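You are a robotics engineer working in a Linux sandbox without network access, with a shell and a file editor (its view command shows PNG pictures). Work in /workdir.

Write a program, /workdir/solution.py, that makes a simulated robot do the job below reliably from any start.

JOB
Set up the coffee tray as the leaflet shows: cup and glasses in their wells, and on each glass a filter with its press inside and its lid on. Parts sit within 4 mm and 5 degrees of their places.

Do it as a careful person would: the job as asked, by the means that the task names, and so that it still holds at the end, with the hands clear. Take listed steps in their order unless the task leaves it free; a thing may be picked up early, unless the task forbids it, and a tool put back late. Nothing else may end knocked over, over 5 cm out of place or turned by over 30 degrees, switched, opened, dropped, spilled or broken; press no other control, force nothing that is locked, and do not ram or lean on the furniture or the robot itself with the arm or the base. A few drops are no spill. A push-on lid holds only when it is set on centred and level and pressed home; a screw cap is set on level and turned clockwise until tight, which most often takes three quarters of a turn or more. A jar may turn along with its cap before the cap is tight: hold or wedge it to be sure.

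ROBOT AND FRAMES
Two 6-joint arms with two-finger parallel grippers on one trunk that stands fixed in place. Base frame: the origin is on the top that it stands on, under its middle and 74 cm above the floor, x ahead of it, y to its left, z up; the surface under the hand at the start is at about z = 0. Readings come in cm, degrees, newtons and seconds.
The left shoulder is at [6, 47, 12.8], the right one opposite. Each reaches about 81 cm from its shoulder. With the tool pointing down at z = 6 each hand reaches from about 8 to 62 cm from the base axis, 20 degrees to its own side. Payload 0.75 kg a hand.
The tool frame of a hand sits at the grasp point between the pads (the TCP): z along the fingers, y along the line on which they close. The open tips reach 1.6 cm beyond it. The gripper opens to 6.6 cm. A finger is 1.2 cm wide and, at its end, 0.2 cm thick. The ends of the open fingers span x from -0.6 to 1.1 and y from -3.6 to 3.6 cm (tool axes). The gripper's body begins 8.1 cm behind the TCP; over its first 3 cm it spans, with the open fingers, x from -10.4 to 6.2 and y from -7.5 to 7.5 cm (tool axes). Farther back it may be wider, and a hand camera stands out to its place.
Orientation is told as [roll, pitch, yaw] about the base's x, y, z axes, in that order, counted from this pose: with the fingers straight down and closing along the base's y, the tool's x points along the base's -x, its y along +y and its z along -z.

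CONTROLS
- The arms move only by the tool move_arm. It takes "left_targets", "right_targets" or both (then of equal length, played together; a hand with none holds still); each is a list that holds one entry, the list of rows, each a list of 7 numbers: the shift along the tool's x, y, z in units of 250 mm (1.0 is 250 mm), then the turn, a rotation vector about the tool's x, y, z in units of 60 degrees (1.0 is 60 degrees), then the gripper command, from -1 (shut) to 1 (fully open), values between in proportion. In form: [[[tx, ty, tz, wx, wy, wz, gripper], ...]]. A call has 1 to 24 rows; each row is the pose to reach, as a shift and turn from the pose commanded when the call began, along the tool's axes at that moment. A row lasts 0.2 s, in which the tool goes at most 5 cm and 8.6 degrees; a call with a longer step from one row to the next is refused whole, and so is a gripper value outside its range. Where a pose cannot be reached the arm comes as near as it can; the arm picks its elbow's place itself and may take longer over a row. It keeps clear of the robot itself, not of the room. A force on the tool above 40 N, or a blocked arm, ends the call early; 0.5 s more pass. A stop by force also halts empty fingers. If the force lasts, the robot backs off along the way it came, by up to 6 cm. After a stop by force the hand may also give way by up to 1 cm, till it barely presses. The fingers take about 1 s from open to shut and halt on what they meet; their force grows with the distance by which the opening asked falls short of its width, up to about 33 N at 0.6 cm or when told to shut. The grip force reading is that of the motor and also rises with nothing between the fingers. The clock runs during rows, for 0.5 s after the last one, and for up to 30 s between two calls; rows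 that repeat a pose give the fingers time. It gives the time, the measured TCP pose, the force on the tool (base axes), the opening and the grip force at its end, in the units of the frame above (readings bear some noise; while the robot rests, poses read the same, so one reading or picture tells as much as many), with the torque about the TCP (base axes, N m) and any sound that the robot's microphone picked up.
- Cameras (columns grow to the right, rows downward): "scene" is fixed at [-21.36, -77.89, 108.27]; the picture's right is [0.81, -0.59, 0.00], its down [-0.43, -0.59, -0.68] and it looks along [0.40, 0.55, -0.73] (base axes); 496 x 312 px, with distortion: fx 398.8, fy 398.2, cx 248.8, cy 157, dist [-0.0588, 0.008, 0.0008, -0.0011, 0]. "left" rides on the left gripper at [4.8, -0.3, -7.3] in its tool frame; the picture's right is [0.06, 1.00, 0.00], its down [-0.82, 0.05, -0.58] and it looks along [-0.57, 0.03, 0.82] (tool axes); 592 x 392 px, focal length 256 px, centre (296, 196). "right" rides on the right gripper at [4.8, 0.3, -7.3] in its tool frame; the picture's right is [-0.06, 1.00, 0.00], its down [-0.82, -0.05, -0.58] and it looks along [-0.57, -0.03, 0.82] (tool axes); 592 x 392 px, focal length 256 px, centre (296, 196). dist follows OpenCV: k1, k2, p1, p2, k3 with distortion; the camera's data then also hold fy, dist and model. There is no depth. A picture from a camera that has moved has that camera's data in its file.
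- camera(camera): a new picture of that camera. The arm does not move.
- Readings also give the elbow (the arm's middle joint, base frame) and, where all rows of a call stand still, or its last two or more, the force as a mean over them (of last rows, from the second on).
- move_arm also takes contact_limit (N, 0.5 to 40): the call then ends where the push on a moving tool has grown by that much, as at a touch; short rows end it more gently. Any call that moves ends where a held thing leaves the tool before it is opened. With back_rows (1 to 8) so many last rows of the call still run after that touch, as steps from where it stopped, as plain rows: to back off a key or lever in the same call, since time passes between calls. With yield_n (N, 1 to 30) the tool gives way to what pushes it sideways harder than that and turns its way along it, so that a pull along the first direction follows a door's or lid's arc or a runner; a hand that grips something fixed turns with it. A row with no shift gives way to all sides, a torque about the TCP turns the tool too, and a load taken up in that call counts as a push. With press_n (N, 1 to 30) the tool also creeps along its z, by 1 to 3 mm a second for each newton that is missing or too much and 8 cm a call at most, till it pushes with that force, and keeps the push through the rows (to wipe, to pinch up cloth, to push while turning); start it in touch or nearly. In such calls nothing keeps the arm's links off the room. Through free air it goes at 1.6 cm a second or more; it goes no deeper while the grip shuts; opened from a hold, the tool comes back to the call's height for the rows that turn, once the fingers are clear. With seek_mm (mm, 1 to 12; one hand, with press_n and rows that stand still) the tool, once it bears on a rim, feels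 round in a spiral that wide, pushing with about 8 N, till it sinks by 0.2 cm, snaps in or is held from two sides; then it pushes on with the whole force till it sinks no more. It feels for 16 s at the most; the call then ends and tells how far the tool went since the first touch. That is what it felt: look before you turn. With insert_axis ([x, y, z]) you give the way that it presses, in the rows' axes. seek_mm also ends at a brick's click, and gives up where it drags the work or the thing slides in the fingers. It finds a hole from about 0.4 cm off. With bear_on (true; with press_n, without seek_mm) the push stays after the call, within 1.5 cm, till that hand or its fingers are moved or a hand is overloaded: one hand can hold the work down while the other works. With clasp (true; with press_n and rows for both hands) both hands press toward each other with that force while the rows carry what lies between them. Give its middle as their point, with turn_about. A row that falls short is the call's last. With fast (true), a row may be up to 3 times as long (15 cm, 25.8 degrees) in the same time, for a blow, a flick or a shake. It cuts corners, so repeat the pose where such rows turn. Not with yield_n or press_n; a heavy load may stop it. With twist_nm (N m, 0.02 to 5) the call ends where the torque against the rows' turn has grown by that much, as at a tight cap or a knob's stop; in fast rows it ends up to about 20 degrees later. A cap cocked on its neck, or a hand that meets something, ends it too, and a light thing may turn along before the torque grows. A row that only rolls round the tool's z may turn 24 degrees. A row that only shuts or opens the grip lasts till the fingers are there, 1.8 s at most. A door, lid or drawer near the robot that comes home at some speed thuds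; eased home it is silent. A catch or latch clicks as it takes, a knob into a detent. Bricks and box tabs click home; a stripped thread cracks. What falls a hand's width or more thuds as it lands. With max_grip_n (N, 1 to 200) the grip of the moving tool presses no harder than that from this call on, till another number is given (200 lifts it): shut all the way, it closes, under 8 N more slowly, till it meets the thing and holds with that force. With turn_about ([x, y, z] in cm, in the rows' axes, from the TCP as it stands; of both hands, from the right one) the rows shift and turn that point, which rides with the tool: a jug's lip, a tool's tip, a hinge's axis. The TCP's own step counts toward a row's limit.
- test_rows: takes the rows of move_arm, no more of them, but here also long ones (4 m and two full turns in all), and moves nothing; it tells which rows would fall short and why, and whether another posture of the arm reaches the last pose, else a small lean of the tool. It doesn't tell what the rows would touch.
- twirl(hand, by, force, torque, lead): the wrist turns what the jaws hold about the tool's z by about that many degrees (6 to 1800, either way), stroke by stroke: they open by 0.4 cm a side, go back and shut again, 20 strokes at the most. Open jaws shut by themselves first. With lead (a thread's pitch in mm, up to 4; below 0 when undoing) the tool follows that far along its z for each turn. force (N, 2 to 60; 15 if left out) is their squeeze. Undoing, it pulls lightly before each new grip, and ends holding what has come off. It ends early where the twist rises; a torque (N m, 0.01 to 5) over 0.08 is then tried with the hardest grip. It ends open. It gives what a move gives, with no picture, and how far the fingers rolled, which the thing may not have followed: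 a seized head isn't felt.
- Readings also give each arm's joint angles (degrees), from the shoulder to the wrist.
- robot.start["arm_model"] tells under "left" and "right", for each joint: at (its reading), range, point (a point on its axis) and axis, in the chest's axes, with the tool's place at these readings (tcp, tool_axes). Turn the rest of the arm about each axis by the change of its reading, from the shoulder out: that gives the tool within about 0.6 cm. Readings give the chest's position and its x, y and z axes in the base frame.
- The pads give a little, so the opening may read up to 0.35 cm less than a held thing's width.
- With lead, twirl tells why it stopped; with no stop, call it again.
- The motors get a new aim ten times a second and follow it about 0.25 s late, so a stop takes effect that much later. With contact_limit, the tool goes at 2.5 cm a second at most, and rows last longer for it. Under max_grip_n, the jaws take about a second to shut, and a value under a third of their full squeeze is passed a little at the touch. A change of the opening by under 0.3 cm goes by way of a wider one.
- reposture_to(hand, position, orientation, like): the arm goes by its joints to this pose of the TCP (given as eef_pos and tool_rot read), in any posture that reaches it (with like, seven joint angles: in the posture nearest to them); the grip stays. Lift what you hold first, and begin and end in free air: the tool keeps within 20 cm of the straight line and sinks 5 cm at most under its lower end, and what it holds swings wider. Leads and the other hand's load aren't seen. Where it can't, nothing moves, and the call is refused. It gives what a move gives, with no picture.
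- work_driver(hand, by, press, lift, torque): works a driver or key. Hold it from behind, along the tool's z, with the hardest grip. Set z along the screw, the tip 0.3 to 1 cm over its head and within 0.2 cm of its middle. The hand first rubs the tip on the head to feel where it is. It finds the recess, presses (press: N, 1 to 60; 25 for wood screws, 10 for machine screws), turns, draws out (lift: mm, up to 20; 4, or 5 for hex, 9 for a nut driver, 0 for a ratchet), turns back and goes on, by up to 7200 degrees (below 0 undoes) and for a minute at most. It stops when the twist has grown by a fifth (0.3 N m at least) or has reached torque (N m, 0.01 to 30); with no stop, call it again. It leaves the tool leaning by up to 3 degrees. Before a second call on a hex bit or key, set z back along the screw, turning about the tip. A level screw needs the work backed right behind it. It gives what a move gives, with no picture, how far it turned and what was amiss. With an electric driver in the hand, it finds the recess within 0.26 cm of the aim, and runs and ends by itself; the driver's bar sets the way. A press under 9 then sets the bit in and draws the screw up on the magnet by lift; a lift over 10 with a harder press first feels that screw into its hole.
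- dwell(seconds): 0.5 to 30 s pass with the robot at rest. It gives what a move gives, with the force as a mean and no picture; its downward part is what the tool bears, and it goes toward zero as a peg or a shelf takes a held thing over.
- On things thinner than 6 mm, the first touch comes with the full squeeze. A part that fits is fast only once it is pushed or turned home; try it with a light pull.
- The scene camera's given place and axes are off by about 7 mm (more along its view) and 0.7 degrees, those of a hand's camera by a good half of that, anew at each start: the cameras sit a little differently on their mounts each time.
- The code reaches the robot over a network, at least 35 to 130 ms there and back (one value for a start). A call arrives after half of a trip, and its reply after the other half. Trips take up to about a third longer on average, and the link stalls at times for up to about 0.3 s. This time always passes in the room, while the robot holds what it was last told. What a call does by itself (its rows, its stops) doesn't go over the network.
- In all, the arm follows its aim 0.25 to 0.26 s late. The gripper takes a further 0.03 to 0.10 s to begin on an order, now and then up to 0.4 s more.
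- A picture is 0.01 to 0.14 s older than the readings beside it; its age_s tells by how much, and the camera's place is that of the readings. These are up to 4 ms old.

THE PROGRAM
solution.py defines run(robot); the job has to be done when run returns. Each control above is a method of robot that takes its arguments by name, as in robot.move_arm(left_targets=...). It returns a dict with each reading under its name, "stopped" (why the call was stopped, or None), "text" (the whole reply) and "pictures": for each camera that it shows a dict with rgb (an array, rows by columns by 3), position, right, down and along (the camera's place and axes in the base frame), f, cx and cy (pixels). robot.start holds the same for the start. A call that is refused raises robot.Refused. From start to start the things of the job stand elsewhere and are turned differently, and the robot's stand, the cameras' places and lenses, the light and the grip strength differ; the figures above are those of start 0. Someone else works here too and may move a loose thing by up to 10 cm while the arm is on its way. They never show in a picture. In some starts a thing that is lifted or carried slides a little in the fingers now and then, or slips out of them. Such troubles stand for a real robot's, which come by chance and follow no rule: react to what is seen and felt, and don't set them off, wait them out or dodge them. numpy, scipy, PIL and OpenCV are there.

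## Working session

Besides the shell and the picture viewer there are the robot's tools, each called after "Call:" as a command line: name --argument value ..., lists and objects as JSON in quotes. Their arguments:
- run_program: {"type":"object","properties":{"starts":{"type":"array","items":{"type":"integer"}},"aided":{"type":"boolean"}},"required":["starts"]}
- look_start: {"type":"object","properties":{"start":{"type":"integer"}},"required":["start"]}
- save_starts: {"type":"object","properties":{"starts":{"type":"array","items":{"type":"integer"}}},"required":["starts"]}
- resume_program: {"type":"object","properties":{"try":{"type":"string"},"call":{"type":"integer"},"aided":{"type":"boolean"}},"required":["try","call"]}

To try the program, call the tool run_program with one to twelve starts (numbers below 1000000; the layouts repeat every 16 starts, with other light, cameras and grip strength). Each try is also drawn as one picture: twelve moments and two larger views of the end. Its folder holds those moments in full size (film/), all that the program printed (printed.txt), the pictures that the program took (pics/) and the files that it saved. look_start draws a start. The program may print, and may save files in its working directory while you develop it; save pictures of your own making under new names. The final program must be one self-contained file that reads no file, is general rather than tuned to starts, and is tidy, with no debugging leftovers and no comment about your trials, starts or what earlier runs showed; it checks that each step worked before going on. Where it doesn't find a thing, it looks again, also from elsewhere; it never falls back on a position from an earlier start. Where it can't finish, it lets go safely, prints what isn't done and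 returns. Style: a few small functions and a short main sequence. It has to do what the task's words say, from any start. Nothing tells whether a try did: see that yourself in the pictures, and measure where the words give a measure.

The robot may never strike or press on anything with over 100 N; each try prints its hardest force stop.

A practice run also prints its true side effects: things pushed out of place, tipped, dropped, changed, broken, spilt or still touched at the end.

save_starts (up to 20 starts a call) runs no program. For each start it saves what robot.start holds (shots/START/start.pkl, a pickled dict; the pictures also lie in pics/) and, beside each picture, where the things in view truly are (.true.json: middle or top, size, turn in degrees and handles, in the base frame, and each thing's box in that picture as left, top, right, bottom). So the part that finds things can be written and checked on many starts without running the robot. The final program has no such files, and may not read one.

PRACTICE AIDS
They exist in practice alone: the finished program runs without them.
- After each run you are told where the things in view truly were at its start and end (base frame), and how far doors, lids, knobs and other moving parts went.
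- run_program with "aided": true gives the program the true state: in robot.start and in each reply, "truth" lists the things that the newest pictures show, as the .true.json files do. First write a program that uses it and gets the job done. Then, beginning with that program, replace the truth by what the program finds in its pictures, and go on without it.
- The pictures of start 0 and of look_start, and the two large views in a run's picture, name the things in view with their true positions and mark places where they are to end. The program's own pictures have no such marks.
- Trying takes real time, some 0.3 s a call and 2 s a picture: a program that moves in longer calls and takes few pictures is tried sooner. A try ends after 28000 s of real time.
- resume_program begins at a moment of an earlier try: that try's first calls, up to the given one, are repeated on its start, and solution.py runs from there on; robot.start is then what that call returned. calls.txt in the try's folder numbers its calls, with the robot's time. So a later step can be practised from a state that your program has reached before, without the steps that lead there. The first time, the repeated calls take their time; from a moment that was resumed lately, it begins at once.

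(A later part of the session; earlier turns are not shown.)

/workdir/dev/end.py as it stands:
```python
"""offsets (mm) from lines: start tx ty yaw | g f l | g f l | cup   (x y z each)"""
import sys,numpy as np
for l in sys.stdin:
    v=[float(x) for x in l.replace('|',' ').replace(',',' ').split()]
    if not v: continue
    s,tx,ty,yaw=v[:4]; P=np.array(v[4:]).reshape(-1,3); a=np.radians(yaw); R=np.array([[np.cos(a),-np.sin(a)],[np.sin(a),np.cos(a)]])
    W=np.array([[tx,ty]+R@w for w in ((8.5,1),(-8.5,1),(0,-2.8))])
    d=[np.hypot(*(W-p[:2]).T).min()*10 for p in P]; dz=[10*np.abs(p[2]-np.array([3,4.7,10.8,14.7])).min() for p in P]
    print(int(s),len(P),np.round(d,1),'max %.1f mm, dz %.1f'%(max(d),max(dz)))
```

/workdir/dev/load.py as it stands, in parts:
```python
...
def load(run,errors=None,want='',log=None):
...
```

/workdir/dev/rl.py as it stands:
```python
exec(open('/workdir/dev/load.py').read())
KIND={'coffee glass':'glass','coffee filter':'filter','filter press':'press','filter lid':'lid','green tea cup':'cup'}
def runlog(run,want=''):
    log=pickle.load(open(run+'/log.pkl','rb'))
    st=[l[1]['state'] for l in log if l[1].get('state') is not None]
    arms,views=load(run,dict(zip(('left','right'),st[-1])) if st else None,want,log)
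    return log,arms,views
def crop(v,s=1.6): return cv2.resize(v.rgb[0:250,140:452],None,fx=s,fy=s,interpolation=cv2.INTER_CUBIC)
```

Call:
run_program --starts '[112,113,114,115,116,117,118,119,120,121,122,123]'

```text
start 112: the program ran to its end; ended at 1062 s after 692 calls; force stops 0; side effects: none; picture: runs/030_start112/film.png
truly, at the start (base frame, cm): coffee tray middle [30.0, 1.4, 0.8], turned -25.0 degrees; coffee glass middle [31.1, 38.3, 3.9], turned -107.0 degrees; coffee filter middle [37.2, 22.1, 2.9], turned 112.0 degrees; filter press middle [56.0, 41.7, 1.9], turned 121.0 degrees; filter lid middle [41.7, 38.9, 1.7], turned 71.0 degrees; coffee glass middle [48.7, -17.8, 3.9], turned 98.0 degrees; coffee filter middle [38.2, -19.4, 2.9], turned -72.0 degrees; filter press middle [48.4, -28.9, 1.9], turned 80.0 degrees; filter lid middle [39.3, -40.6, 1.7], turned 73.0 degrees; green tea cup middle [22.7, -16.9, 2.2], turned 147.0 degrees; leaflet middle [66.7, 7.2, 13.3], turned -83.0 degrees
truly, at the end (base frame, cm): coffee tray middle [30.0, 1.4, 0.8], turned -25.0 degrees; coffee glass middle [22.7, 5.8, 4.7], turned 167.0 degrees; coffee filter middle [22.7, 5.8, 10.8], turned 83.0 degrees; filter lid middle [22.6, 5.8, 14.7], turned 16.0 degrees; coffee glass middle [38.1, -1.3, 4.7], turned 115.0 degrees; coffee filter middle [38.2, -1.3, 10.8], turned -57.0 degrees; filter lid middle [38.2, -1.4, 14.7], turned 130.0 degrees; green tea cup middle [28.7, -1.1, 3.0], turned 139.0 degrees
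the cup is not where it was
the tray is not where it was
the glass slipped out of the fingers
The tray is set.

start 113: the program ran to its end; ended at 526 s after 347 calls; force stops 0; side effects: none; picture: runs/030_start113/film.png
truly, at the start (base frame, cm): coffee tray middle [30.9, -0.6, 0.8], turned -86.0 degrees; coffee glass middle [36.0, 23.1, 3.9], turned 163.0 degrees; coffee filter middle [14.4, 16.3, 2.9], turned -168.0 degrees; filter press middle [44.7, 25.1, 1.9], turned -176.0 degrees; filter lid middle [39.3, 39.1, 1.7], turned 112.0 degrees; coffee glass middle [46.7, -35.6, 3.9], turned 155.0 degrees; coffee filter middle [42.0, -24.2, 2.9], turned -92.0 degrees; filter press middle [45.6, 0.8, 1.9], turned 83.0 degrees; filter lid middle [22.2, -35.6, 1.7], turned -84.0 degrees; green tea cup middle [19.0, -23.7, 2.2], turned -166.0 degrees; leaflet middle [63.4, 5.2, 13.3], turned -95.0 degrees
truly, at the end (base frame, cm): coffee tray middle [30.9, -0.6, 0.8], turned -86.0 degrees; coffee glass middle [31.2, 8.0, 4.7], turned 144.0 degrees; coffee filter middle [31.2, 7.9, 10.8], turned -150.0 degrees; filter lid middle [31.1, 7.9, 14.7], turned 70.0 degrees; coffee glass middle [32.4, -9.1, 4.7], turned -165.0 degrees; coffee filter middle [32.3, -9.1, 10.8], turned -69.0 degrees; filter lid middle [32.3, -9.2, 14.7], turned -64.0 degrees; green tea cup middle [28.2, -0.8, 3.0], turned -162.0 degrees
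The tray is set.

start 114: the program ran to its end; ended at 551 s after 363 calls; force stops 0; side effects: none; picture: runs/030_start114/film.png
truly, at the start (base frame, cm): coffee tray middle [37.8, -6.0, 0.8], turned 162.0 degrees; coffee glass middle [46.2, 14.4, 3.9], turned 91.0 degrees; coffee filter middle [14.1, 3.9, 2.9], turned -8.0 degrees; filter press middle [37.2, 11.3, 1.9], turned -14.0 degrees; filter lid middle [42.4, 38.0, 1.7], turned 98.0 degrees; coffee glass middle [44.6, -26.3, 3.9], turned -174.0 degrees; coffee filter middle [30.3, -23.1, 2.9], turned -91.0 degrees; filter press middle [48.9, -38.5, 1.9], turned 144.0 degrees; filter lid middle [60.1, -26.4, 1.7], turned 167.0 degrees; green tea cup middle [24.4, -35.1, 2.2], turned 15.0 degrees; leaflet middle [67.8, 3.8, 13.3], turned -87.0 degrees
truly, at the end (base frame, cm): coffee tray middle [37.8, -6.0, 0.8], turned 162.0 degrees; coffee glass middle [29.4, -4.4, 4.7], turned 64.0 degrees; coffee filter middle [29.5, -4.4, 10.8], turned -32.0 degrees; filter lid middle [29.4, -4.4, 14.7], turned 43.0 degrees; coffee glass middle [45.6, -9.5, 4.7], turned -159.0 degrees; coffee filter middle [45.6, -9.4, 10.8], turned -99.0 degrees; filter lid middle [45.5, -9.5, 14.7], turned -169.0 degrees; green tea cup middle [38.8, -3.2, 3.0], turned 34.0 degrees
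The tray is set.

start 115: the program ran to its end; ended at 592 s after 393 calls; force stops 0; side effects: none; picture: runs/030_start115/film.png
truly, at the start (base frame, cm): coffee tray middle [27.5, 7.3, 0.8], turned 9.0 degrees; coffee glass middle [37.3, 25.9, 3.9], turned -86.0 degrees; coffee filter middle [24.9, 24.7, 2.9], turned -124.0 degrees; filter press middle [52.5, 32.6, 1.9], turned 80.0 degrees; filter lid middle [11.7, 27.3, 1.7], turned -23.0 degrees; coffee glass middle [51.2, -29.2, 3.9], turned -146.0 degrees; coffee filter middle [26.7, -20.0, 2.9], turned 125.0 degrees; filter press middle [25.0, -32.4, 1.9], turned -91.0 degrees; filter lid middle [35.4, -32.6, 1.7], turned -6.0 degrees; green tea cup middle [4.8, -13.1, 2.2], turned -180.0 degrees; leaflet middle [59.7, 2.7, 13.3], turned -81.0 degrees
truly, at the end (base frame, cm): coffee tray middle [27.5, 7.3, 0.8], turned 10.0 degrees; coffee glass middle [35.7, 9.7, 4.7], turned -107.0 degrees; coffee filter middle [35.8, 9.7, 10.8], turned -126.0 degrees; filter lid middle [35.8, 9.8, 14.7], turned -1.0 degrees; coffee glass middle [19.0, 6.9, 4.7], turned -92.0 degrees; coffee filter middle [19.0, 6.9, 10.8], turned 151.0 degrees; filter lid middle [18.9, 6.9, 14.7], turned 46.0 degrees; green tea cup middle [28.0, 4.5, 3.0], turned -151.0 degrees
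The tray is set.

start 116: the program ran to its end; ended at 601 s after 399 calls; force stops 0; side effects: none; picture: runs/030_start116/film.png
truly, at the start (base frame, cm): coffee tray middle [42.3, -4.8, 0.8], turned -86.0 degrees; coffee glass middle [37.0, 16.9, 3.9], turned -101.0 degrees; coffee filter middle [49.9, 37.8, 2.9], turned -128.0 degrees; filter press middle [45.3, 22.6, 1.9], turned 71.0 degrees; filter lid middle [29.6, 33.1, 1.7], turned 23.0 degrees; coffee glass middle [56.6, -31.3, 3.9], turned 15.0 degrees; coffee filter middle [37.6, -34.9, 2.9], turned 45.0 degrees; filter press middle [24.2, -18.1, 1.9], turned 157.0 degrees; filter lid middle [14.1, -34.5, 1.7], turned -92.0 degrees; green tea cup middle [28.2, 5.7, 2.2], turned 84.0 degrees; leaflet middle [67.5, 4.5, 13.3], turned -90.0 degrees
truly, at the end (base frame, cm): coffee tray middle [42.3, -4.8, 0.8], turned -86.0 degrees; coffee glass middle [42.8, 3.8, 4.7], turned -106.0 degrees; coffee filter middle [42.7, 3.8, 10.8], turned -165.0 degrees; filter lid middle [42.7, 3.9, 14.7], turned -2.0 degrees; coffee glass middle [43.8, -13.2, 4.7], turned 45.0 degrees; coffee filter middle [43.8, -13.1, 10.8], turned 66.0 degrees; filter lid middle [43.8, -13.2, 14.7], turned -115.0 degrees; green tea cup middle [39.5, -5.1, 3.0], turned 67.0 degrees
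the glass is not where it was
The tray is set.

start 117: the program ran to its end; ended at 590 s after 385 calls; force stops 0; side effects: none; picture: runs/030_start117/film.png
truly, at the start (base frame, cm): coffee tray middle [41.2, 2.0, 0.8], turned -91.0 degrees; coffee glass middle [45.3, 24.0, 3.9], turned -45.0 degrees; coffee filter middle [22.2, 21.6, 2.9], turned 100.0 degrees; filter press middle [38.0, 40.9, 1.9], turned -17.0 degrees; filter lid middle [18.7, 34.6, 1.7], turned 52.0 degrees; coffee glass middle [17.3, -29.9, 3.9], turned 119.0 degrees; coffee filter middle [16.5, -14.9, 2.9], turned 152.0 degrees; filter press middle [53.3, 14.0, 1.9], turned -13.0 degrees; filter lid middle [44.6, -24.9, 1.7], turned 57.0 degrees; green tea cup middle [18.8, -4.2, 2.2], turned -70.0 degrees; leaflet middle [68.9, 7.8, 13.3], turned -86.0 degrees
truly, at the end (base frame, cm): coffee tray middle [41.2, 2.0, 0.8], turned -91.0 degrees; coffee glass middle [42.3, 10.3, 4.7], turned -59.0 degrees; coffee filter middle [42.4, 10.4, 10.8], turned 112.0 degrees; filter lid middle [42.4, 10.5, 14.7], turned 52.0 degrees; coffee glass middle [42.0, -6.5, 4.7], turned 111.0 degrees; coffee filter middle [42.1, -6.6, 10.8], turned 128.0 degrees; filter lid middle [42.1, -6.7, 14.7], turned 74.0 degrees; green tea cup middle [38.4, 1.9, 3.0], turned -48.0 degrees
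The tray is set.

start 118: the program ran to its end; ended at 623 s after 417 calls; force stops 0; side effects: none; picture: runs/030_start118/film.png
truly, at the start (base frame, cm): coffee tray middle [34.9, 3.0, 0.8], turned -91.0 degrees; coffee glass middle [13.1, 11.3, 3.9], turned -171.0 degrees; coffee filter middle [44.7, 26.0, 2.9], turned -94.0 degrees; filter press middle [11.6, 21.5, 1.9], turned -129.0 degrees; filter lid middle [27.0, 39.3, 1.7], turned -26.0 degrees; coffee glass middle [41.5, -38.6, 3.9], turned -123.0 degrees; coffee filter middle [34.5, -21.7, 2.9], turned -28.0 degrees; filter press middle [47.2, 1.9, 1.9], turned -2.0 degrees; filter lid middle [21.7, -30.7, 1.7], turned -97.0 degrees; green tea cup middle [20.5, -17.8, 2.2], turned 92.0 degrees; leaflet middle [61.7, -2.5, 13.3], turned -91.0 degrees
truly, at the end (base frame, cm): coffee tray middle [34.9, 3.0, 0.8], turned -91.0 degrees; coffee glass middle [36.1, 11.6, 4.7], turned -142.0 degrees; coffee filter middle [36.0, 11.6, 10.8], turned -116.0 degrees; filter lid middle [36.0, 11.6, 14.7], turned -56.0 degrees; coffee glass middle [35.7, -5.5, 4.7], turned -65.0 degrees; coffee filter middle [35.7, -5.4, 10.8], turned -16.0 degrees; filter lid middle [35.6, -5.4, 14.7], turned -85.0 degrees; green tea cup middle [32.1, 3.2, 3.0], turned 92.0 degrees
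the glass is not where it was
The tray is set.

start 119: the program ran to its end; ended at 586 s after 382 calls; force stops 0; side effects: none; picture: runs/030_start119/film.png
truly, at the start (base frame, cm): coffee tray middle [31.9, 3.2, 0.8], turned -86.0 degrees; coffee glass middle [34.5, 24.8, 3.9], turned 64.0 degrees; coffee filter middle [51.8, 30.6, 2.9], turned -96.0 degrees; filter press middle [31.0, 36.9, 1.9], turned -5.0 degrees; filter lid middle [23.7, 24.4, 1.7], turned 95.0 degrees; coffee glass middle [43.7, -35.3, 3.9], turned -172.0 degrees; coffee filter middle [25.6, -25.0, 2.9], turned -167.0 degrees; filter press middle [46.9, -1.2, 1.9], turned 115.0 degrees; filter lid middle [19.5, -42.3, 1.7], turned -31.0 degrees; green tea cup middle [16.9, -4.7, 2.2], turned 108.0 degrees; leaflet middle [63.1, -3.2, 13.3], turned -85.0 degrees
truly, at the end (base frame, cm): coffee tray middle [31.9, 3.2, 0.8], turned -86.0 degrees; coffee glass middle [32.3, 11.7, 4.7], turned 49.0 degrees; coffee filter middle [32.2, 11.7, 10.8], turned -130.0 degrees; filter lid middle [32.1, 11.8, 14.7], turned 93.0 degrees; filter lid middle [33.5, -5.2, 14.7], turned 9.0 degrees; green tea cup middle [29.2, 2.8, 3.0], turned 124.0 degrees
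The tray is set.

start 120: the program ran to its end; ended at 765 s after 520 calls; force stops 0; side effects: none; picture: runs/030_start120/film.png
truly, at the start (base frame, cm): coffee tray middle [31.2, 4.5, 0.8], turned -96.0 degrees; coffee glass middle [51.0, 31.4, 3.9], turned 21.0 degrees; coffee filter middle [15.0, 19.8, 2.9], turned -164.0 degrees; filter press middle [36.6, 28.9, 1.9], turned 104.0 degrees; filter lid middle [11.9, 34.7, 1.7], turned -82.0 degrees; coffee glass middle [6.9, -10.6, 3.9], turned -156.0 degrees; coffee filter middle [18.6, -30.7, 2.9], turned 9.0 degrees; filter press middle [37.4, -24.7, 1.9], turned 128.0 degrees; filter lid middle [45.8, -27.2, 1.7], turned -167.0 degrees; green tea cup middle [18.7, -18.6, 2.2], turned -119.0 degrees; leaflet middle [59.3, 3.8, 13.3], turned -92.0 degrees
truly, at the end (base frame, cm): coffee tray middle [31.2, 4.5, 0.8], turned -96.0 degrees; coffee glass middle [33.0, 12.8, 4.7], turned -23.0 degrees; coffee filter middle [32.9, 12.8, 10.8], turned -143.0 degrees; filter lid middle [32.9, 12.8, 14.7], turned -68.0 degrees; coffee glass middle [31.4, -4.1, 4.7], turned 176.0 degrees; coffee filter middle [31.4, -4.0, 10.8], turned 19.0 degrees; filter lid middle [31.3, -4.1, 14.7], turned -129.0 degrees; green tea cup middle [28.4, 4.8, 3.0], turned -127.0 degrees
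the lid slipped out of the fingers
The tray is set.

start 121: the program ran to its end; ended at 637 s after 426 calls; force stops 0; side effects: none; picture: runs/030_start121/film.png
truly, at the start (base frame, cm): coffee tray middle [25.5, 3.5, 0.8], turned -89.0 degrees; coffee glass middle [31.4, 48.9, 3.9], turned -56.0 degrees; coffee filter middle [5.2, 22.5, 2.9], turned 117.0 degrees; filter press middle [37.9, 17.8, 1.9], turned 72.0 degrees; filter lid middle [30.3, 25.9, 1.7], turned 102.0 degrees; coffee glass middle [38.0, -23.0, 3.9], turned -137.0 degrees; coffee filter middle [49.9, -24.7, 2.9], turned 175.0 degrees; filter press middle [29.2, -15.7, 1.9], turned -79.0 degrees; filter lid middle [28.0, -24.2, 1.7], turned -113.0 degrees; green tea cup middle [11.0, -3.1, 2.2], turned 27.0 degrees; leaflet middle [59.2, 2.5, 13.3], turned -90.0 degrees
truly, at the end (base frame, cm): coffee tray middle [25.5, 3.5, 0.8], turned -89.0 degrees; coffee glass middle [26.3, 11.9, 4.7], turned -116.0 degrees; coffee filter middle [26.2, 12.0, 10.8], turned 154.0 degrees; filter lid middle [26.1, 12.0, 14.7], turned 80.0 degrees; coffee glass middle [26.7, -5.0, 4.7], turned -110.0 degrees; coffee filter middle [26.6, -4.8, 10.8], turned -130.0 degrees; filter lid middle [26.6, -4.9, 14.7], turned -99.0 degrees; green tea cup middle [22.7, 3.5, 3.0], turned 19.0 degrees
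the press is not where it was
The tray is set.

start 122: the program ran to its end; ended at 550 s after 358 calls; force stops 0; side effects: none; picture: runs/030_start122/film.png
truly, at the start (base frame, cm): coffee tray middle [33.1, -11.2, 0.8], turned -98.0 degrees; coffee glass middle [43.4, 29.0, 3.9], turned -121.0 degrees; coffee filter middle [19.4, 32.3, 2.9], turned -55.0 degrees; filter press middle [46.4, 10.5, 1.9], turned -24.0 degrees; filter lid middle [24.5, 15.9, 1.7], turned 102.0 degrees; coffee glass middle [41.5, -44.4, 3.9], turned -108.0 degrees; coffee filter middle [42.7, -33.7, 2.9], turned 86.0 degrees; filter press middle [15.8, -34.9, 1.9], turned 77.0 degrees; filter lid middle [14.5, -18.6, 1.7], turned -76.0 degrees; green tea cup middle [11.1, -3.1, 2.2], turned 130.0 degrees; leaflet middle [64.6, -18.1, 13.3], turned -85.0 degrees
truly, at the end (base frame, cm): coffee tray middle [33.1, -11.2, 0.8], turned -98.0 degrees; coffee glass middle [35.1, -2.8, 4.7], turned -155.0 degrees; coffee filter middle [35.2, -2.9, 10.8], turned -22.0 degrees; filter lid middle [35.1, -2.9, 14.7], turned 103.0 degrees; coffee glass middle [33.0, -19.7, 4.7], turned -67.0 degrees; coffee filter middle [33.0, -19.7, 10.8], turned 111.0 degrees; filter lid middle [33.0, -19.8, 14.7], turned -103.0 degrees; green tea cup middle [30.3, -10.7, 3.0], turned 102.0 degrees
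The tray is set.

start 123: the program ran to its end; ended at 519 s after 350 calls; force stops 0; side effects: none; picture: runs/030_start123/film.png
truly, at the start (base frame, cm): coffee tray middle [32.0, -4.7, 0.8], turned -110.0 degrees; coffee glass middle [50.7, 25.2, 3.9], turned -29.0 degrees; coffee filter middle [36.8, 21.1, 2.9], turned -142.0 degrees; filter press middle [32.9, 35.3, 1.9], turned -71.0 degrees; filter lid middle [13.3, 30.9, 1.7], turned 160.0 degrees; coffee glass middle [43.5, -41.9, 3.9], turned -85.0 degrees; coffee filter middle [24.1, -27.6, 2.9], turned -97.0 degrees; filter press middle [5.0, -25.7, 1.9], turned -89.0 degrees; filter lid middle [5.1, -10.4, 1.7], turned 161.0 degrees; green tea cup middle [34.3, -32.4, 2.2], turned 177.0 degrees; leaflet middle [59.4, -8.3, 13.3], turned -92.0 degrees
truly, at the end (base frame, cm): coffee tray middle [32.0, -4.7, 0.8], turned -110.0 degrees; coffee glass middle [35.8, 2.9, 4.7], turned -62.0 degrees; coffee filter middle [35.7, 2.9, 10.8], turned -158.0 degrees; filter lid middle [35.7, 2.9, 14.7], turned 169.0 degrees; coffee glass middle [30.1, -13.0, 4.7], turned -41.0 degrees; coffee filter middle [30.0, -13.1, 10.8], turned -91.0 degrees; filter lid middle [30.0, -13.2, 14.7], turned 138.0 degrees; green tea cup middle [29.4, -3.7, 3.0], turned -154.0 degrees
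The tray is set.
```

```bash
cd /workdir; python3 dev/end.py <<'E'
112 30.0 1.4 -25 | 22.7 5.8 4.7 22.7 5.8 10.8 22.6 5.8 14.7 38.1 -1.3 4.7 38.2 -1.3 10.8 38.2 -1.4 14.7 28.7 -1.1 3.0
113 30.9 -0.6 -86 | 31.2 8.0 4.7 31.2 7.9 10.8 31.1 7.9 14.7 32.4 -9.1 4.7 32.3 -9.1 10.8 32.3 -9.2 14.7 28.2 -0.8 3.0
114 37.8 -6.0 162 | 29.4 -4.4 4.7 29.5 -4.4 10.8 29.4 -4.4 14.7 45.6 -9.5 4.7 45.6 -9.4 10.8 45.5 -9.5 14.7 38.8 -3.2 3.0
115 27.5 7.3 10 | 35.7 9.7 4.7 35.8 9.7 10.8 35.8 9.8 14.7 19.0 6.9 4.7 19.0 6.9 10.8 18.9 6.9 14.7 28.0 4.5 3.0
116 42.3 -4.8 -86 | 42.8 3.8 4.7 42.7 3.8 10.8 42.7 3.9 14.7 43.8 -13.2 4.7 43.8 -13.1 10.8 43.8 -13.2 14.7 39.5 -5.1 3.0
117 41.2 2.0 -91 | 42.3 10.3 4.7 42.4 10.4 10.8 42.4 10.5 14.7 42.0 -6.5 4.7 42.1 -6.6 10.8 42.1 -6.7 14.7 38.4 1.9 3.0
118 34.9 3.0 -91 | 36.1 11.6 4.7 36.0 11.6 10.8 36.0 11.6 14.7 35.7 -5.5 4.7 35.7 -5.4 10.8 35.6 -5.4 14.7 32.1 3.2 3.0
119 31.9 3.2 -86 | 32.3 11.7 4.7 32.2 11.7 10.8 32.1 11.8 14.7 33.5 -5.2 14.7 29.2 2.8 3.0
120 31.2 4.5 -96 | 33.0 12.8 4.7 32.9 12.8 10.8 32.9 12.8 14.7 31.4 -4.1 4.7 31.4 -4.0 10.8 31.3 -4.1 14.7 28.4 4.8 3.0
121 25.5 3.5 -89 | 26.3 11.9 4.7 26.2 12.0 10.8 26.1 12.0 14.7 26.7 -5.0 4.7 26.6 -4.8 10.8 26.6 -4.9 14.7 22.7 3.5 3.0
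122 33.1 -11.2 -98 | 35.1 -2.8 4.7 35.2 -2.9 10.8 35.1 -2.9 14.7 33.0 -19.7 4.7 33.0 -19.7 10.8 33.0 -19.8 14.7 30.3 -10.7 3.0
123 32.0 -4.7 -110 | 35.8 2.9 4.7 35.7 2.9 10.8 35.7 2.9 14.7 30.1 -13.0 4.7 30.0 -13.1 10.8 30.0 -13.2 14.7 29.4 -3.7 3.0
E
python3 dev/pm.py 030 22 <<'E'
112 22.7 5.8 38.2 -1.3
113 31.2 7.9 32.3 -9.1
114 29.5 -4.4 45.6 -9.4
115 35.8 9.7 19.0 6.9
116 42.7 3.8 43.8 -13.1
117 42.4 10.4 42.1 -6.6
118 36.0 11.6 35.7 -5.4
119 32.2 11.7 33.5 -5.2
120 32.9 12.8 31.4 -4.0
121 26.2 12.0 26.6 -4.8
122 35.2 -2.9 33.0 -19.7
123 35.7 2.9 30.0 -13.1
E
```

```text
112 7 [1.  1.  1.5 0.3 0.8 1.4 1.2] max 1.5 mm, dz 0.0
113 7 [1.2 1.2 2.1 1.3 2.1 2.7 0.9] max 2.7 mm, dz 0.0
114 7 [0.8 1.2 0.8 0.8 1.8 1.1 1.9] max 1.9 mm, dz 0.0
115 7 [0.6 1.2 1.1 1.  1.  1.1 0.4] max 1.2 mm, dz 0.0
116 7 [1.1 0.5 1.5 0.9 1.4 0.9 1. ] max 1.5 mm, dz 0.0
117 7 [1.9 1.  0.6 0.5 1.  1.9 1.5] max 1.9 mm, dz 0.0
118 7 [1.3 1.3 1.3 0.5 1.3 1.9 1.5] max 1.9 mm, dz 0.0
119 5 [0.5 1.2 2.1 0.1 2.2] max 2.2 mm, dz 0.0
120 7 [1.  1.9 1.9 1.  1.1 0.4 0.2] max 1.9 mm, dz 0.0
121 7 [1.3 1.5 2.5 0.6 1.9 0.9 0.5] max 2.5 mm, dz 0.0
122 7 [2.1 0.8 1.7 1.1 1.1 1.  1.1] max 2.1 mm, dz 0.0
123 7 [0.7 1.5 1.5 0.7 0.8 1.7 0.5] max 1.7 mm, dz 0.0
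112 ['576', '643', '720']
112 ['543', '607', '681']
113 ['231', '295', '360']
113 ['204', '266', '325', '375']
114 ['218', '290', '349']
114 ['257', '325', '382', '406']
115 ['248', '311', '370']
115 ['281', '340', '400', '428']
116 ['306', '367', '418']
116 ['274', '336', '392', '433']
117 ['263', '337', '408', '424']
117 ['233', '304', '377', '420']
118 ['313', '374', '433']
118 ['279', '340', '402']
119 ['255', '317', '390']
119 ['224', '287', '356']
120 ['311', '384', '534']
120 ['275', '348', '494']
121 ['246', '372', '436']
121 ['216', '281', '404']
122 ['246', '306', '366']
122 ['213', '276', '334', '384']
123 ['235', '295', '352']
123 ['203', '266', '326', '374']
```

View /workdir/v.png

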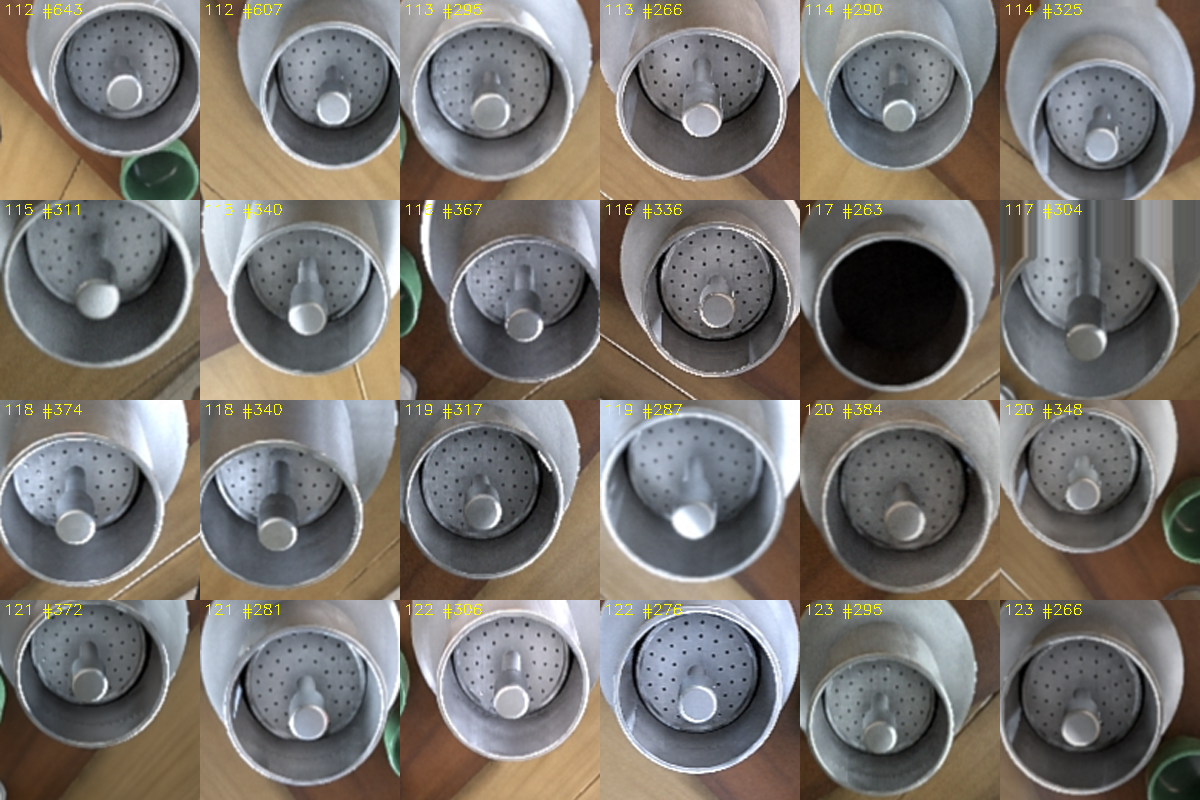

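View /workdir/runs/030_start112/film.png

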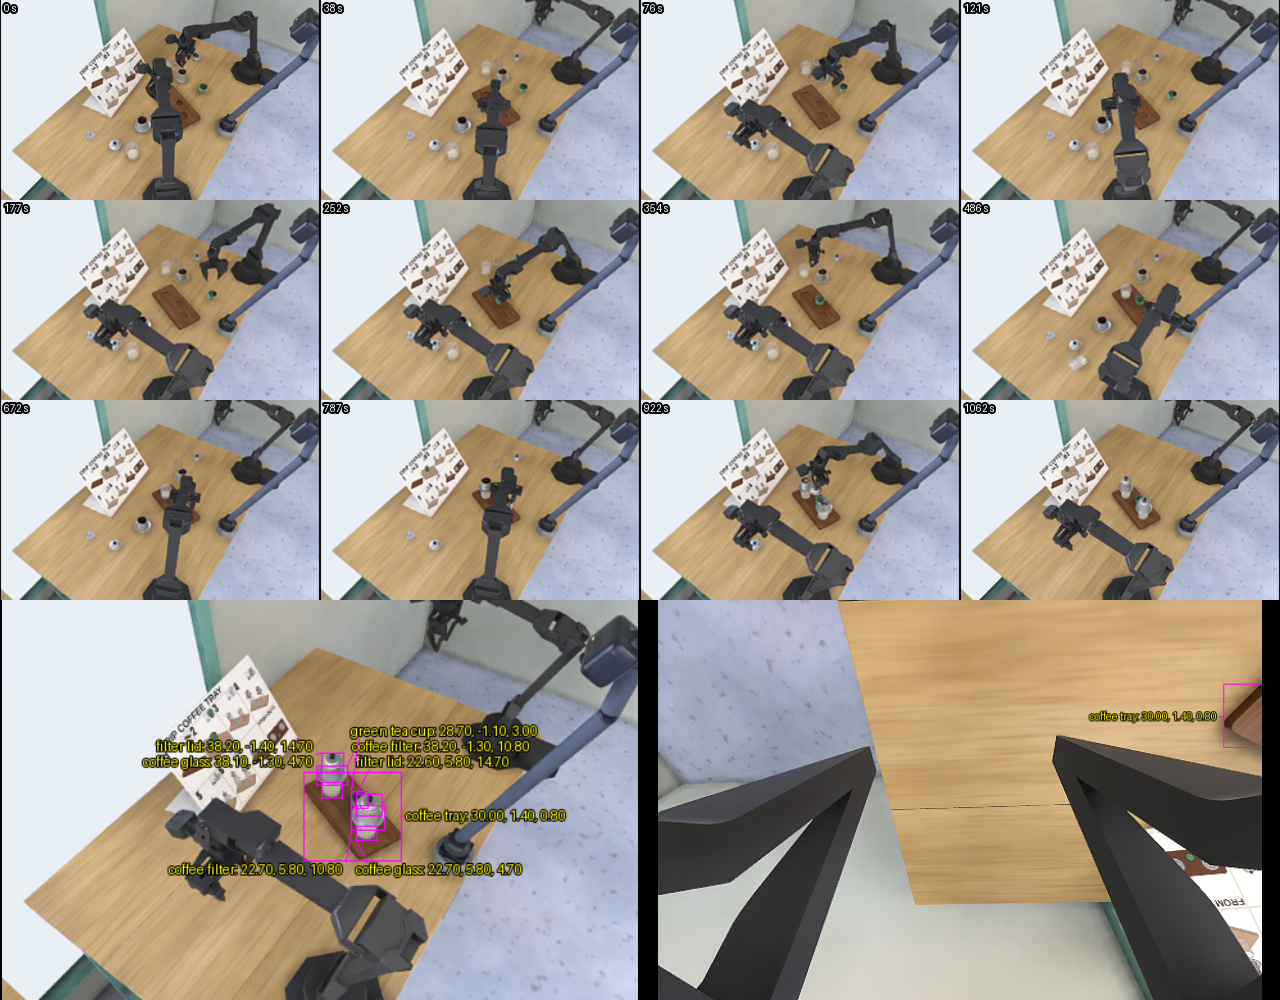

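```bash
cd /workdir; python3 - <<'E'
import glob,json,numpy as np,cv2
def P(run): return sorted([j for j in glob.glob(run+'/pics/*.json') if '/000_' not in j],key=lambda j:int(j.split('/')[-1].split('_')[0]))
for run,a,b in (('runs/030_start112',28,110),('runs/030_start120',150,215)):
    print(run)
    for k,j in enumerate(P(run)[a:b],a):
        c=json.load(open(j)); print(j.split('/')[-1][:5],*np.round(c['position']).astype(int).tolist(),end='; ')
    print()
print([j.split('/')[-1] for j in P('runs/030_start119')[-10:]])
E
```

```text
runs/030_start112
082_r 19 -21 17; 088_l 25 50 36; 090_l 24 40 36; 093_l 18 32 36; 095_l 9 28 36; 097_l 18 12 36; 100_l 30 19 36; 102_l 38 29 35; 104_l 42 41 35; 106_l 42 54 36; 110_r 26 -49 36; 112_r 25 -39 36; 115_r 18 -31 36; 117_r 9 -27 36; 119_r 18 -12 35; 121_r 30 -18 35; 124_r 38 -28 35; 126_r 43 -40 35; 128_r 43 -53 35; 132_r 4 -16 19; 134_r 14 -17 22; 136_r 12 -24 19; 139_r 23 -22 19; 144_r 14 -19 18; 146_r 14 -19 14; 148_r 14 -19 11; 151_r 14 -19 15; 154_r 19 -2 20; 157_r 26 -5 14; 159_r 26 -5 13; 161_r 26 -5 13; 164_r 26 -5 13; 166_r 27 -5 13; 168_r 27 -5 13; 170_r 26 -5 13; 173_r 26 -5 13; 175_r 26 -5 12; 177_r 26 -5 14; 179_r 33 -9 21; 182_r 27 -5 14; 185_r 26 -5 13; 187_r 26 -5 13; 189_r 26 -5 13; 191_r 26 -5 13; 193_r 27 -5 13; 196_r 26 -5 13; 198_r 26 -5 13; 200_r 26 -5 12; 204_r 26 -5 16; 206_r 45 -21 20; 209_r 45 -20 19; 211_r 45 -21 17; 213_r 45 -20 14; 216_r 44 -21 17; 218_r 44 -12 23; 219_r 44 -12 23; 221_r 45 -18 16; 233_l 21 44 36; 235_l 17 37 36; 237_l 11 33 36; 239_l 3 32 36; 241_l 6 14 36; 243_l 17 16 35; 245_l 27 22 35; 247_l 34 31 35; 250_l 38 41 36; 253_r 22 -43 36; 255_r 17 -36 36; 257_r 11 -31 36; 259_r 2 -31 36; 261_r 5 -14 35; 263_r 17 -15 35; 266_r 27 -21 35; 268_r 35 -30 35; 270_r 39 -40 35; 273_r 39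 -10 19; 276_r 40 -21 18; 278_r 50 -26 20; 282_l 29 49 19; 284_l 29 39 22; 287_l 22 41 19; 289_l 24 31 19; 
runs/030_start120
392_r 42 -29 13; 394_r 42 -29 11; 397_r 42 -29 15; 402_l 26 50 36; 404_l 25 40 36; 406_l 19 31 36; 408_l 9 27 36; 410_l 18 12 35; 412_l 29 18 35; 415_l 38 27 35; 417_l 43 40 35; 419_l 43 53 35; 422_r 24 -50 37; 424_r 24 -40 36; 426_r 18 -32 37; 428_r 9 -28 36; 430_r 19 -13 36; 432_r 30 -19 35; 434_r 38 -29 36; 436_r 42 -42 35; 438_r 41 -54 36; 443_r 31 -8 23; 445_r 34 -18 19; 447_r 44 -21 19; 449_r 51 -14 19; 454_l 22 33 20; 457_l 19 43 19; 459_l 11 36 22; 461_l 2 34 19; 463_l 7 26 19; 467_r 38 -14 16; 469_r 38 -14 14; 471_r 38 -14 13; 473_r 38 -14 12; 477_r 38 -15 14; 479_r 39 -15 29; 482_r 30 -9 28; 484_r 30 -9 26; 486_r 30 -9 26; 488_r 30 -9 26; 490_r 30 -9 25; 494_r 30 -9 30; 498_l 11 39 16; 501_l 10 38 13; 503_l 10 38 13; 505_l 10 38 11; 508_l 10 39 15; 510_l 39 22 34; 513_l 31 15 28; 515_l 31 15 26; 517_l 31 15 26; 519_l 31 15 26; 521_l 31 15 26; 523_l 31 15 26; 525_l 31 14 26; 528_l 31 15 26; 530_l 31 15 25; 534_l 31 15 29; 540_l 36 14 28; 542_l 27 6 23; 544_l 23 15 27; 546_l 18 4 20; 552_r 22 -3 32; 554_r 27 -14 32; 556_r 37 -15 33; 
['401_left.json', '403_left.json', '408_right.json', '410_right.json', '413_right.json', '418_left.json', '420_left.json', '422_left.json', '424_left.json', '426_left.json']
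```

View /workdir/runs/030_start120/film.png

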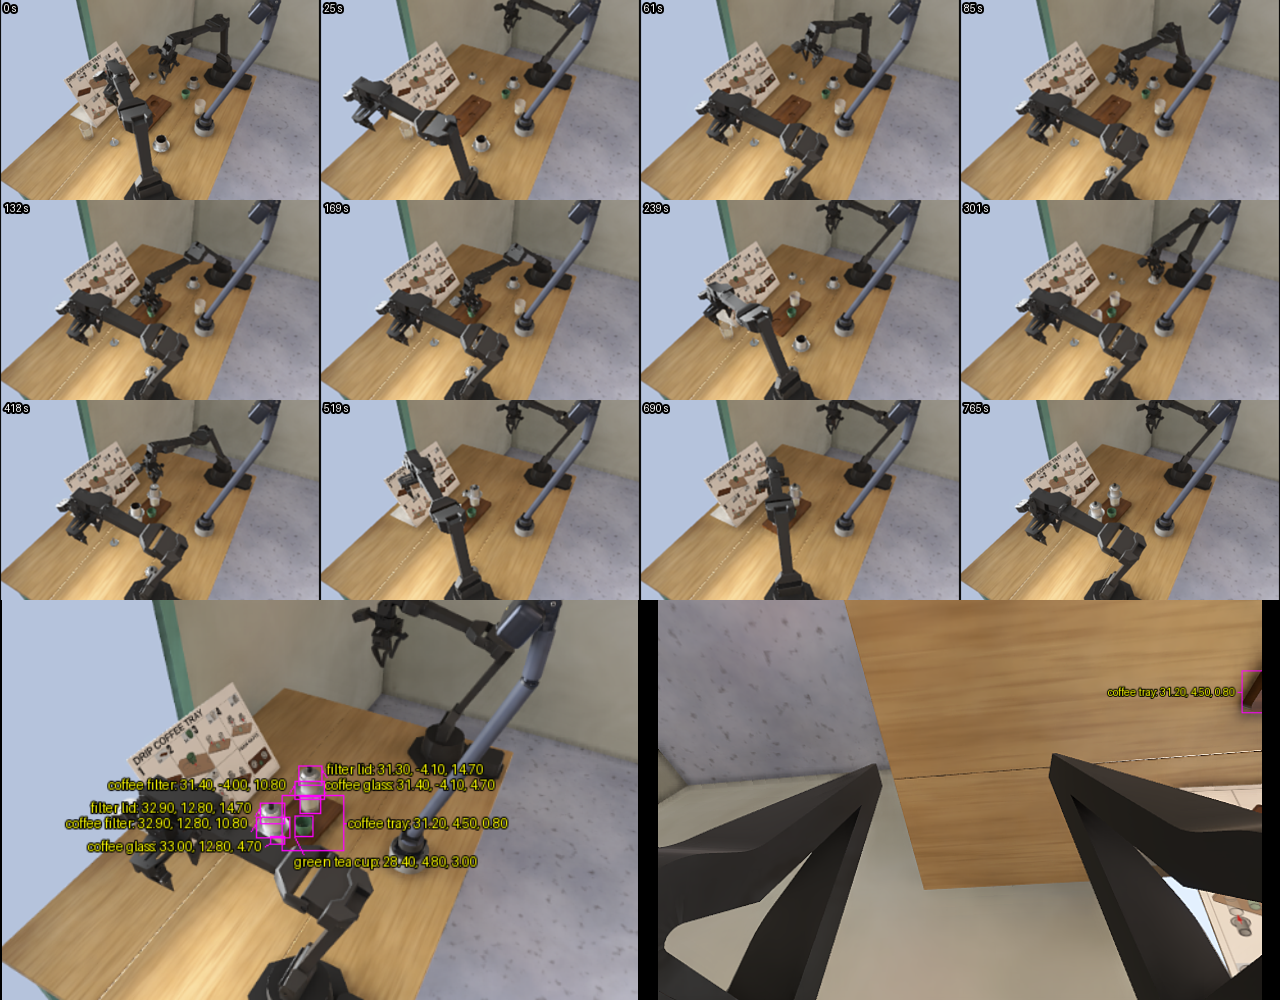

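```bash
cd /workdir; python3 - <<'E'
import cv2,numpy as np,glob
g=lambda s,n: cv2.imread(glob.glob('runs/030_start%d/pics/%03d_*.png'%(s,n))[0])
cv2.imwrite('v.png',np.vstack([np.hstack([g(117,337),g(119,410)]),np.hstack([g(112,218),g(112,179)])]))
E
```

```text
(no output)
```

View /workdir/v.png

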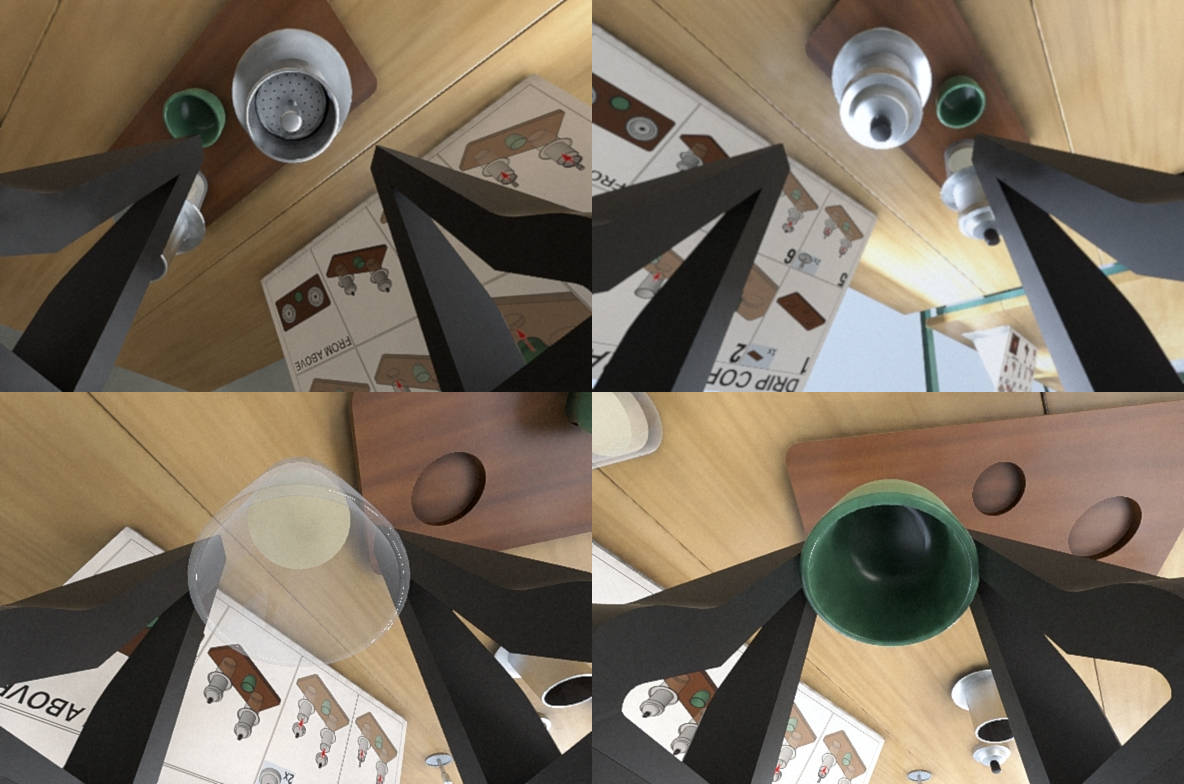

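Call:
save_starts --starts '[104,112]'

```text
shots/104: start.pkl, pics/000_scene.true.json, pics/000_right.true.json, pics/000_left.true.json
shots/112: start.pkl, pics/000_scene.true.json, pics/000_right.true.json, pics/000_left.true.json
```

```bash
cd /workdir; cat dev/cs.py | head -40; grep -h "  tray " runs/02[079]_*/notes.txt | python3 -c "
import sys,numpy as np
r=np.array([l.split()[-2:] for l in sys.stdin],float); s=r[:,0]/r[:,1]; print(len(r),np.round(np.sort(s)[:14],2),np.percentile(s,[25,50,75]),np.sort(r[:,0])[:10])"
```

```text
exec(open('/workdir/dev/rl.py').read())
note=lambda *a:None
def case(f,want=''):
    c=types.SimpleNamespace(**pickle.load(open(f,'rb'))); log=c.log
    kw=[l[1] for l in log if l[1].get('known')][0]
    c.arms,c.views=load(None,dict(zip(('left','right'),kw['state'])),want,log)
    t=c.table=Table(list(c.arms.values())); t.tray,t.leaflet,P=kw['known']
    for k,p,s in P:
        part=Part(k,p); t.parts.append(part)
        if s is not None: part.seat=t.seats[s]; t.seats[s].part=part
    c.close=[v for v in c.views if v.tag.startswith('circle')][:4 if '016_' in f else 9]; c.far=[v for v in c.views if v.tag.startswith('lost')]
    return c
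CASES=sorted(glob.glob('/workdir/dev/cases/*.pkl'))
def aimed(v,p,half=6,n=230):
    d=p-v.camera()[:3,3]; z=d/np.linalg.norm(d); x=v.camera()[:3,0]*-1; x=x-z*(x@z); x/=np.linalg.norm(x); y=np.cross(z,x)
    g=np.linspace(-half,half,n); P=p+g[None,:,None]*x+g[:,None,None]*y
    return cv2.remap(v.rgb,v.project(P).astype(np.float32),None,cv2.INTER_CUBIC)
110 [0.29 0.54 0.59 0.59 0.59 0.6  0.62 0.62 0.66 0.67 0.67 0.67 0.68 0.68] [0.7703125  0.85350224 0.90788633] [21. 30. 32. 32. 33. 35. 35. 36. 37. 39.]
```

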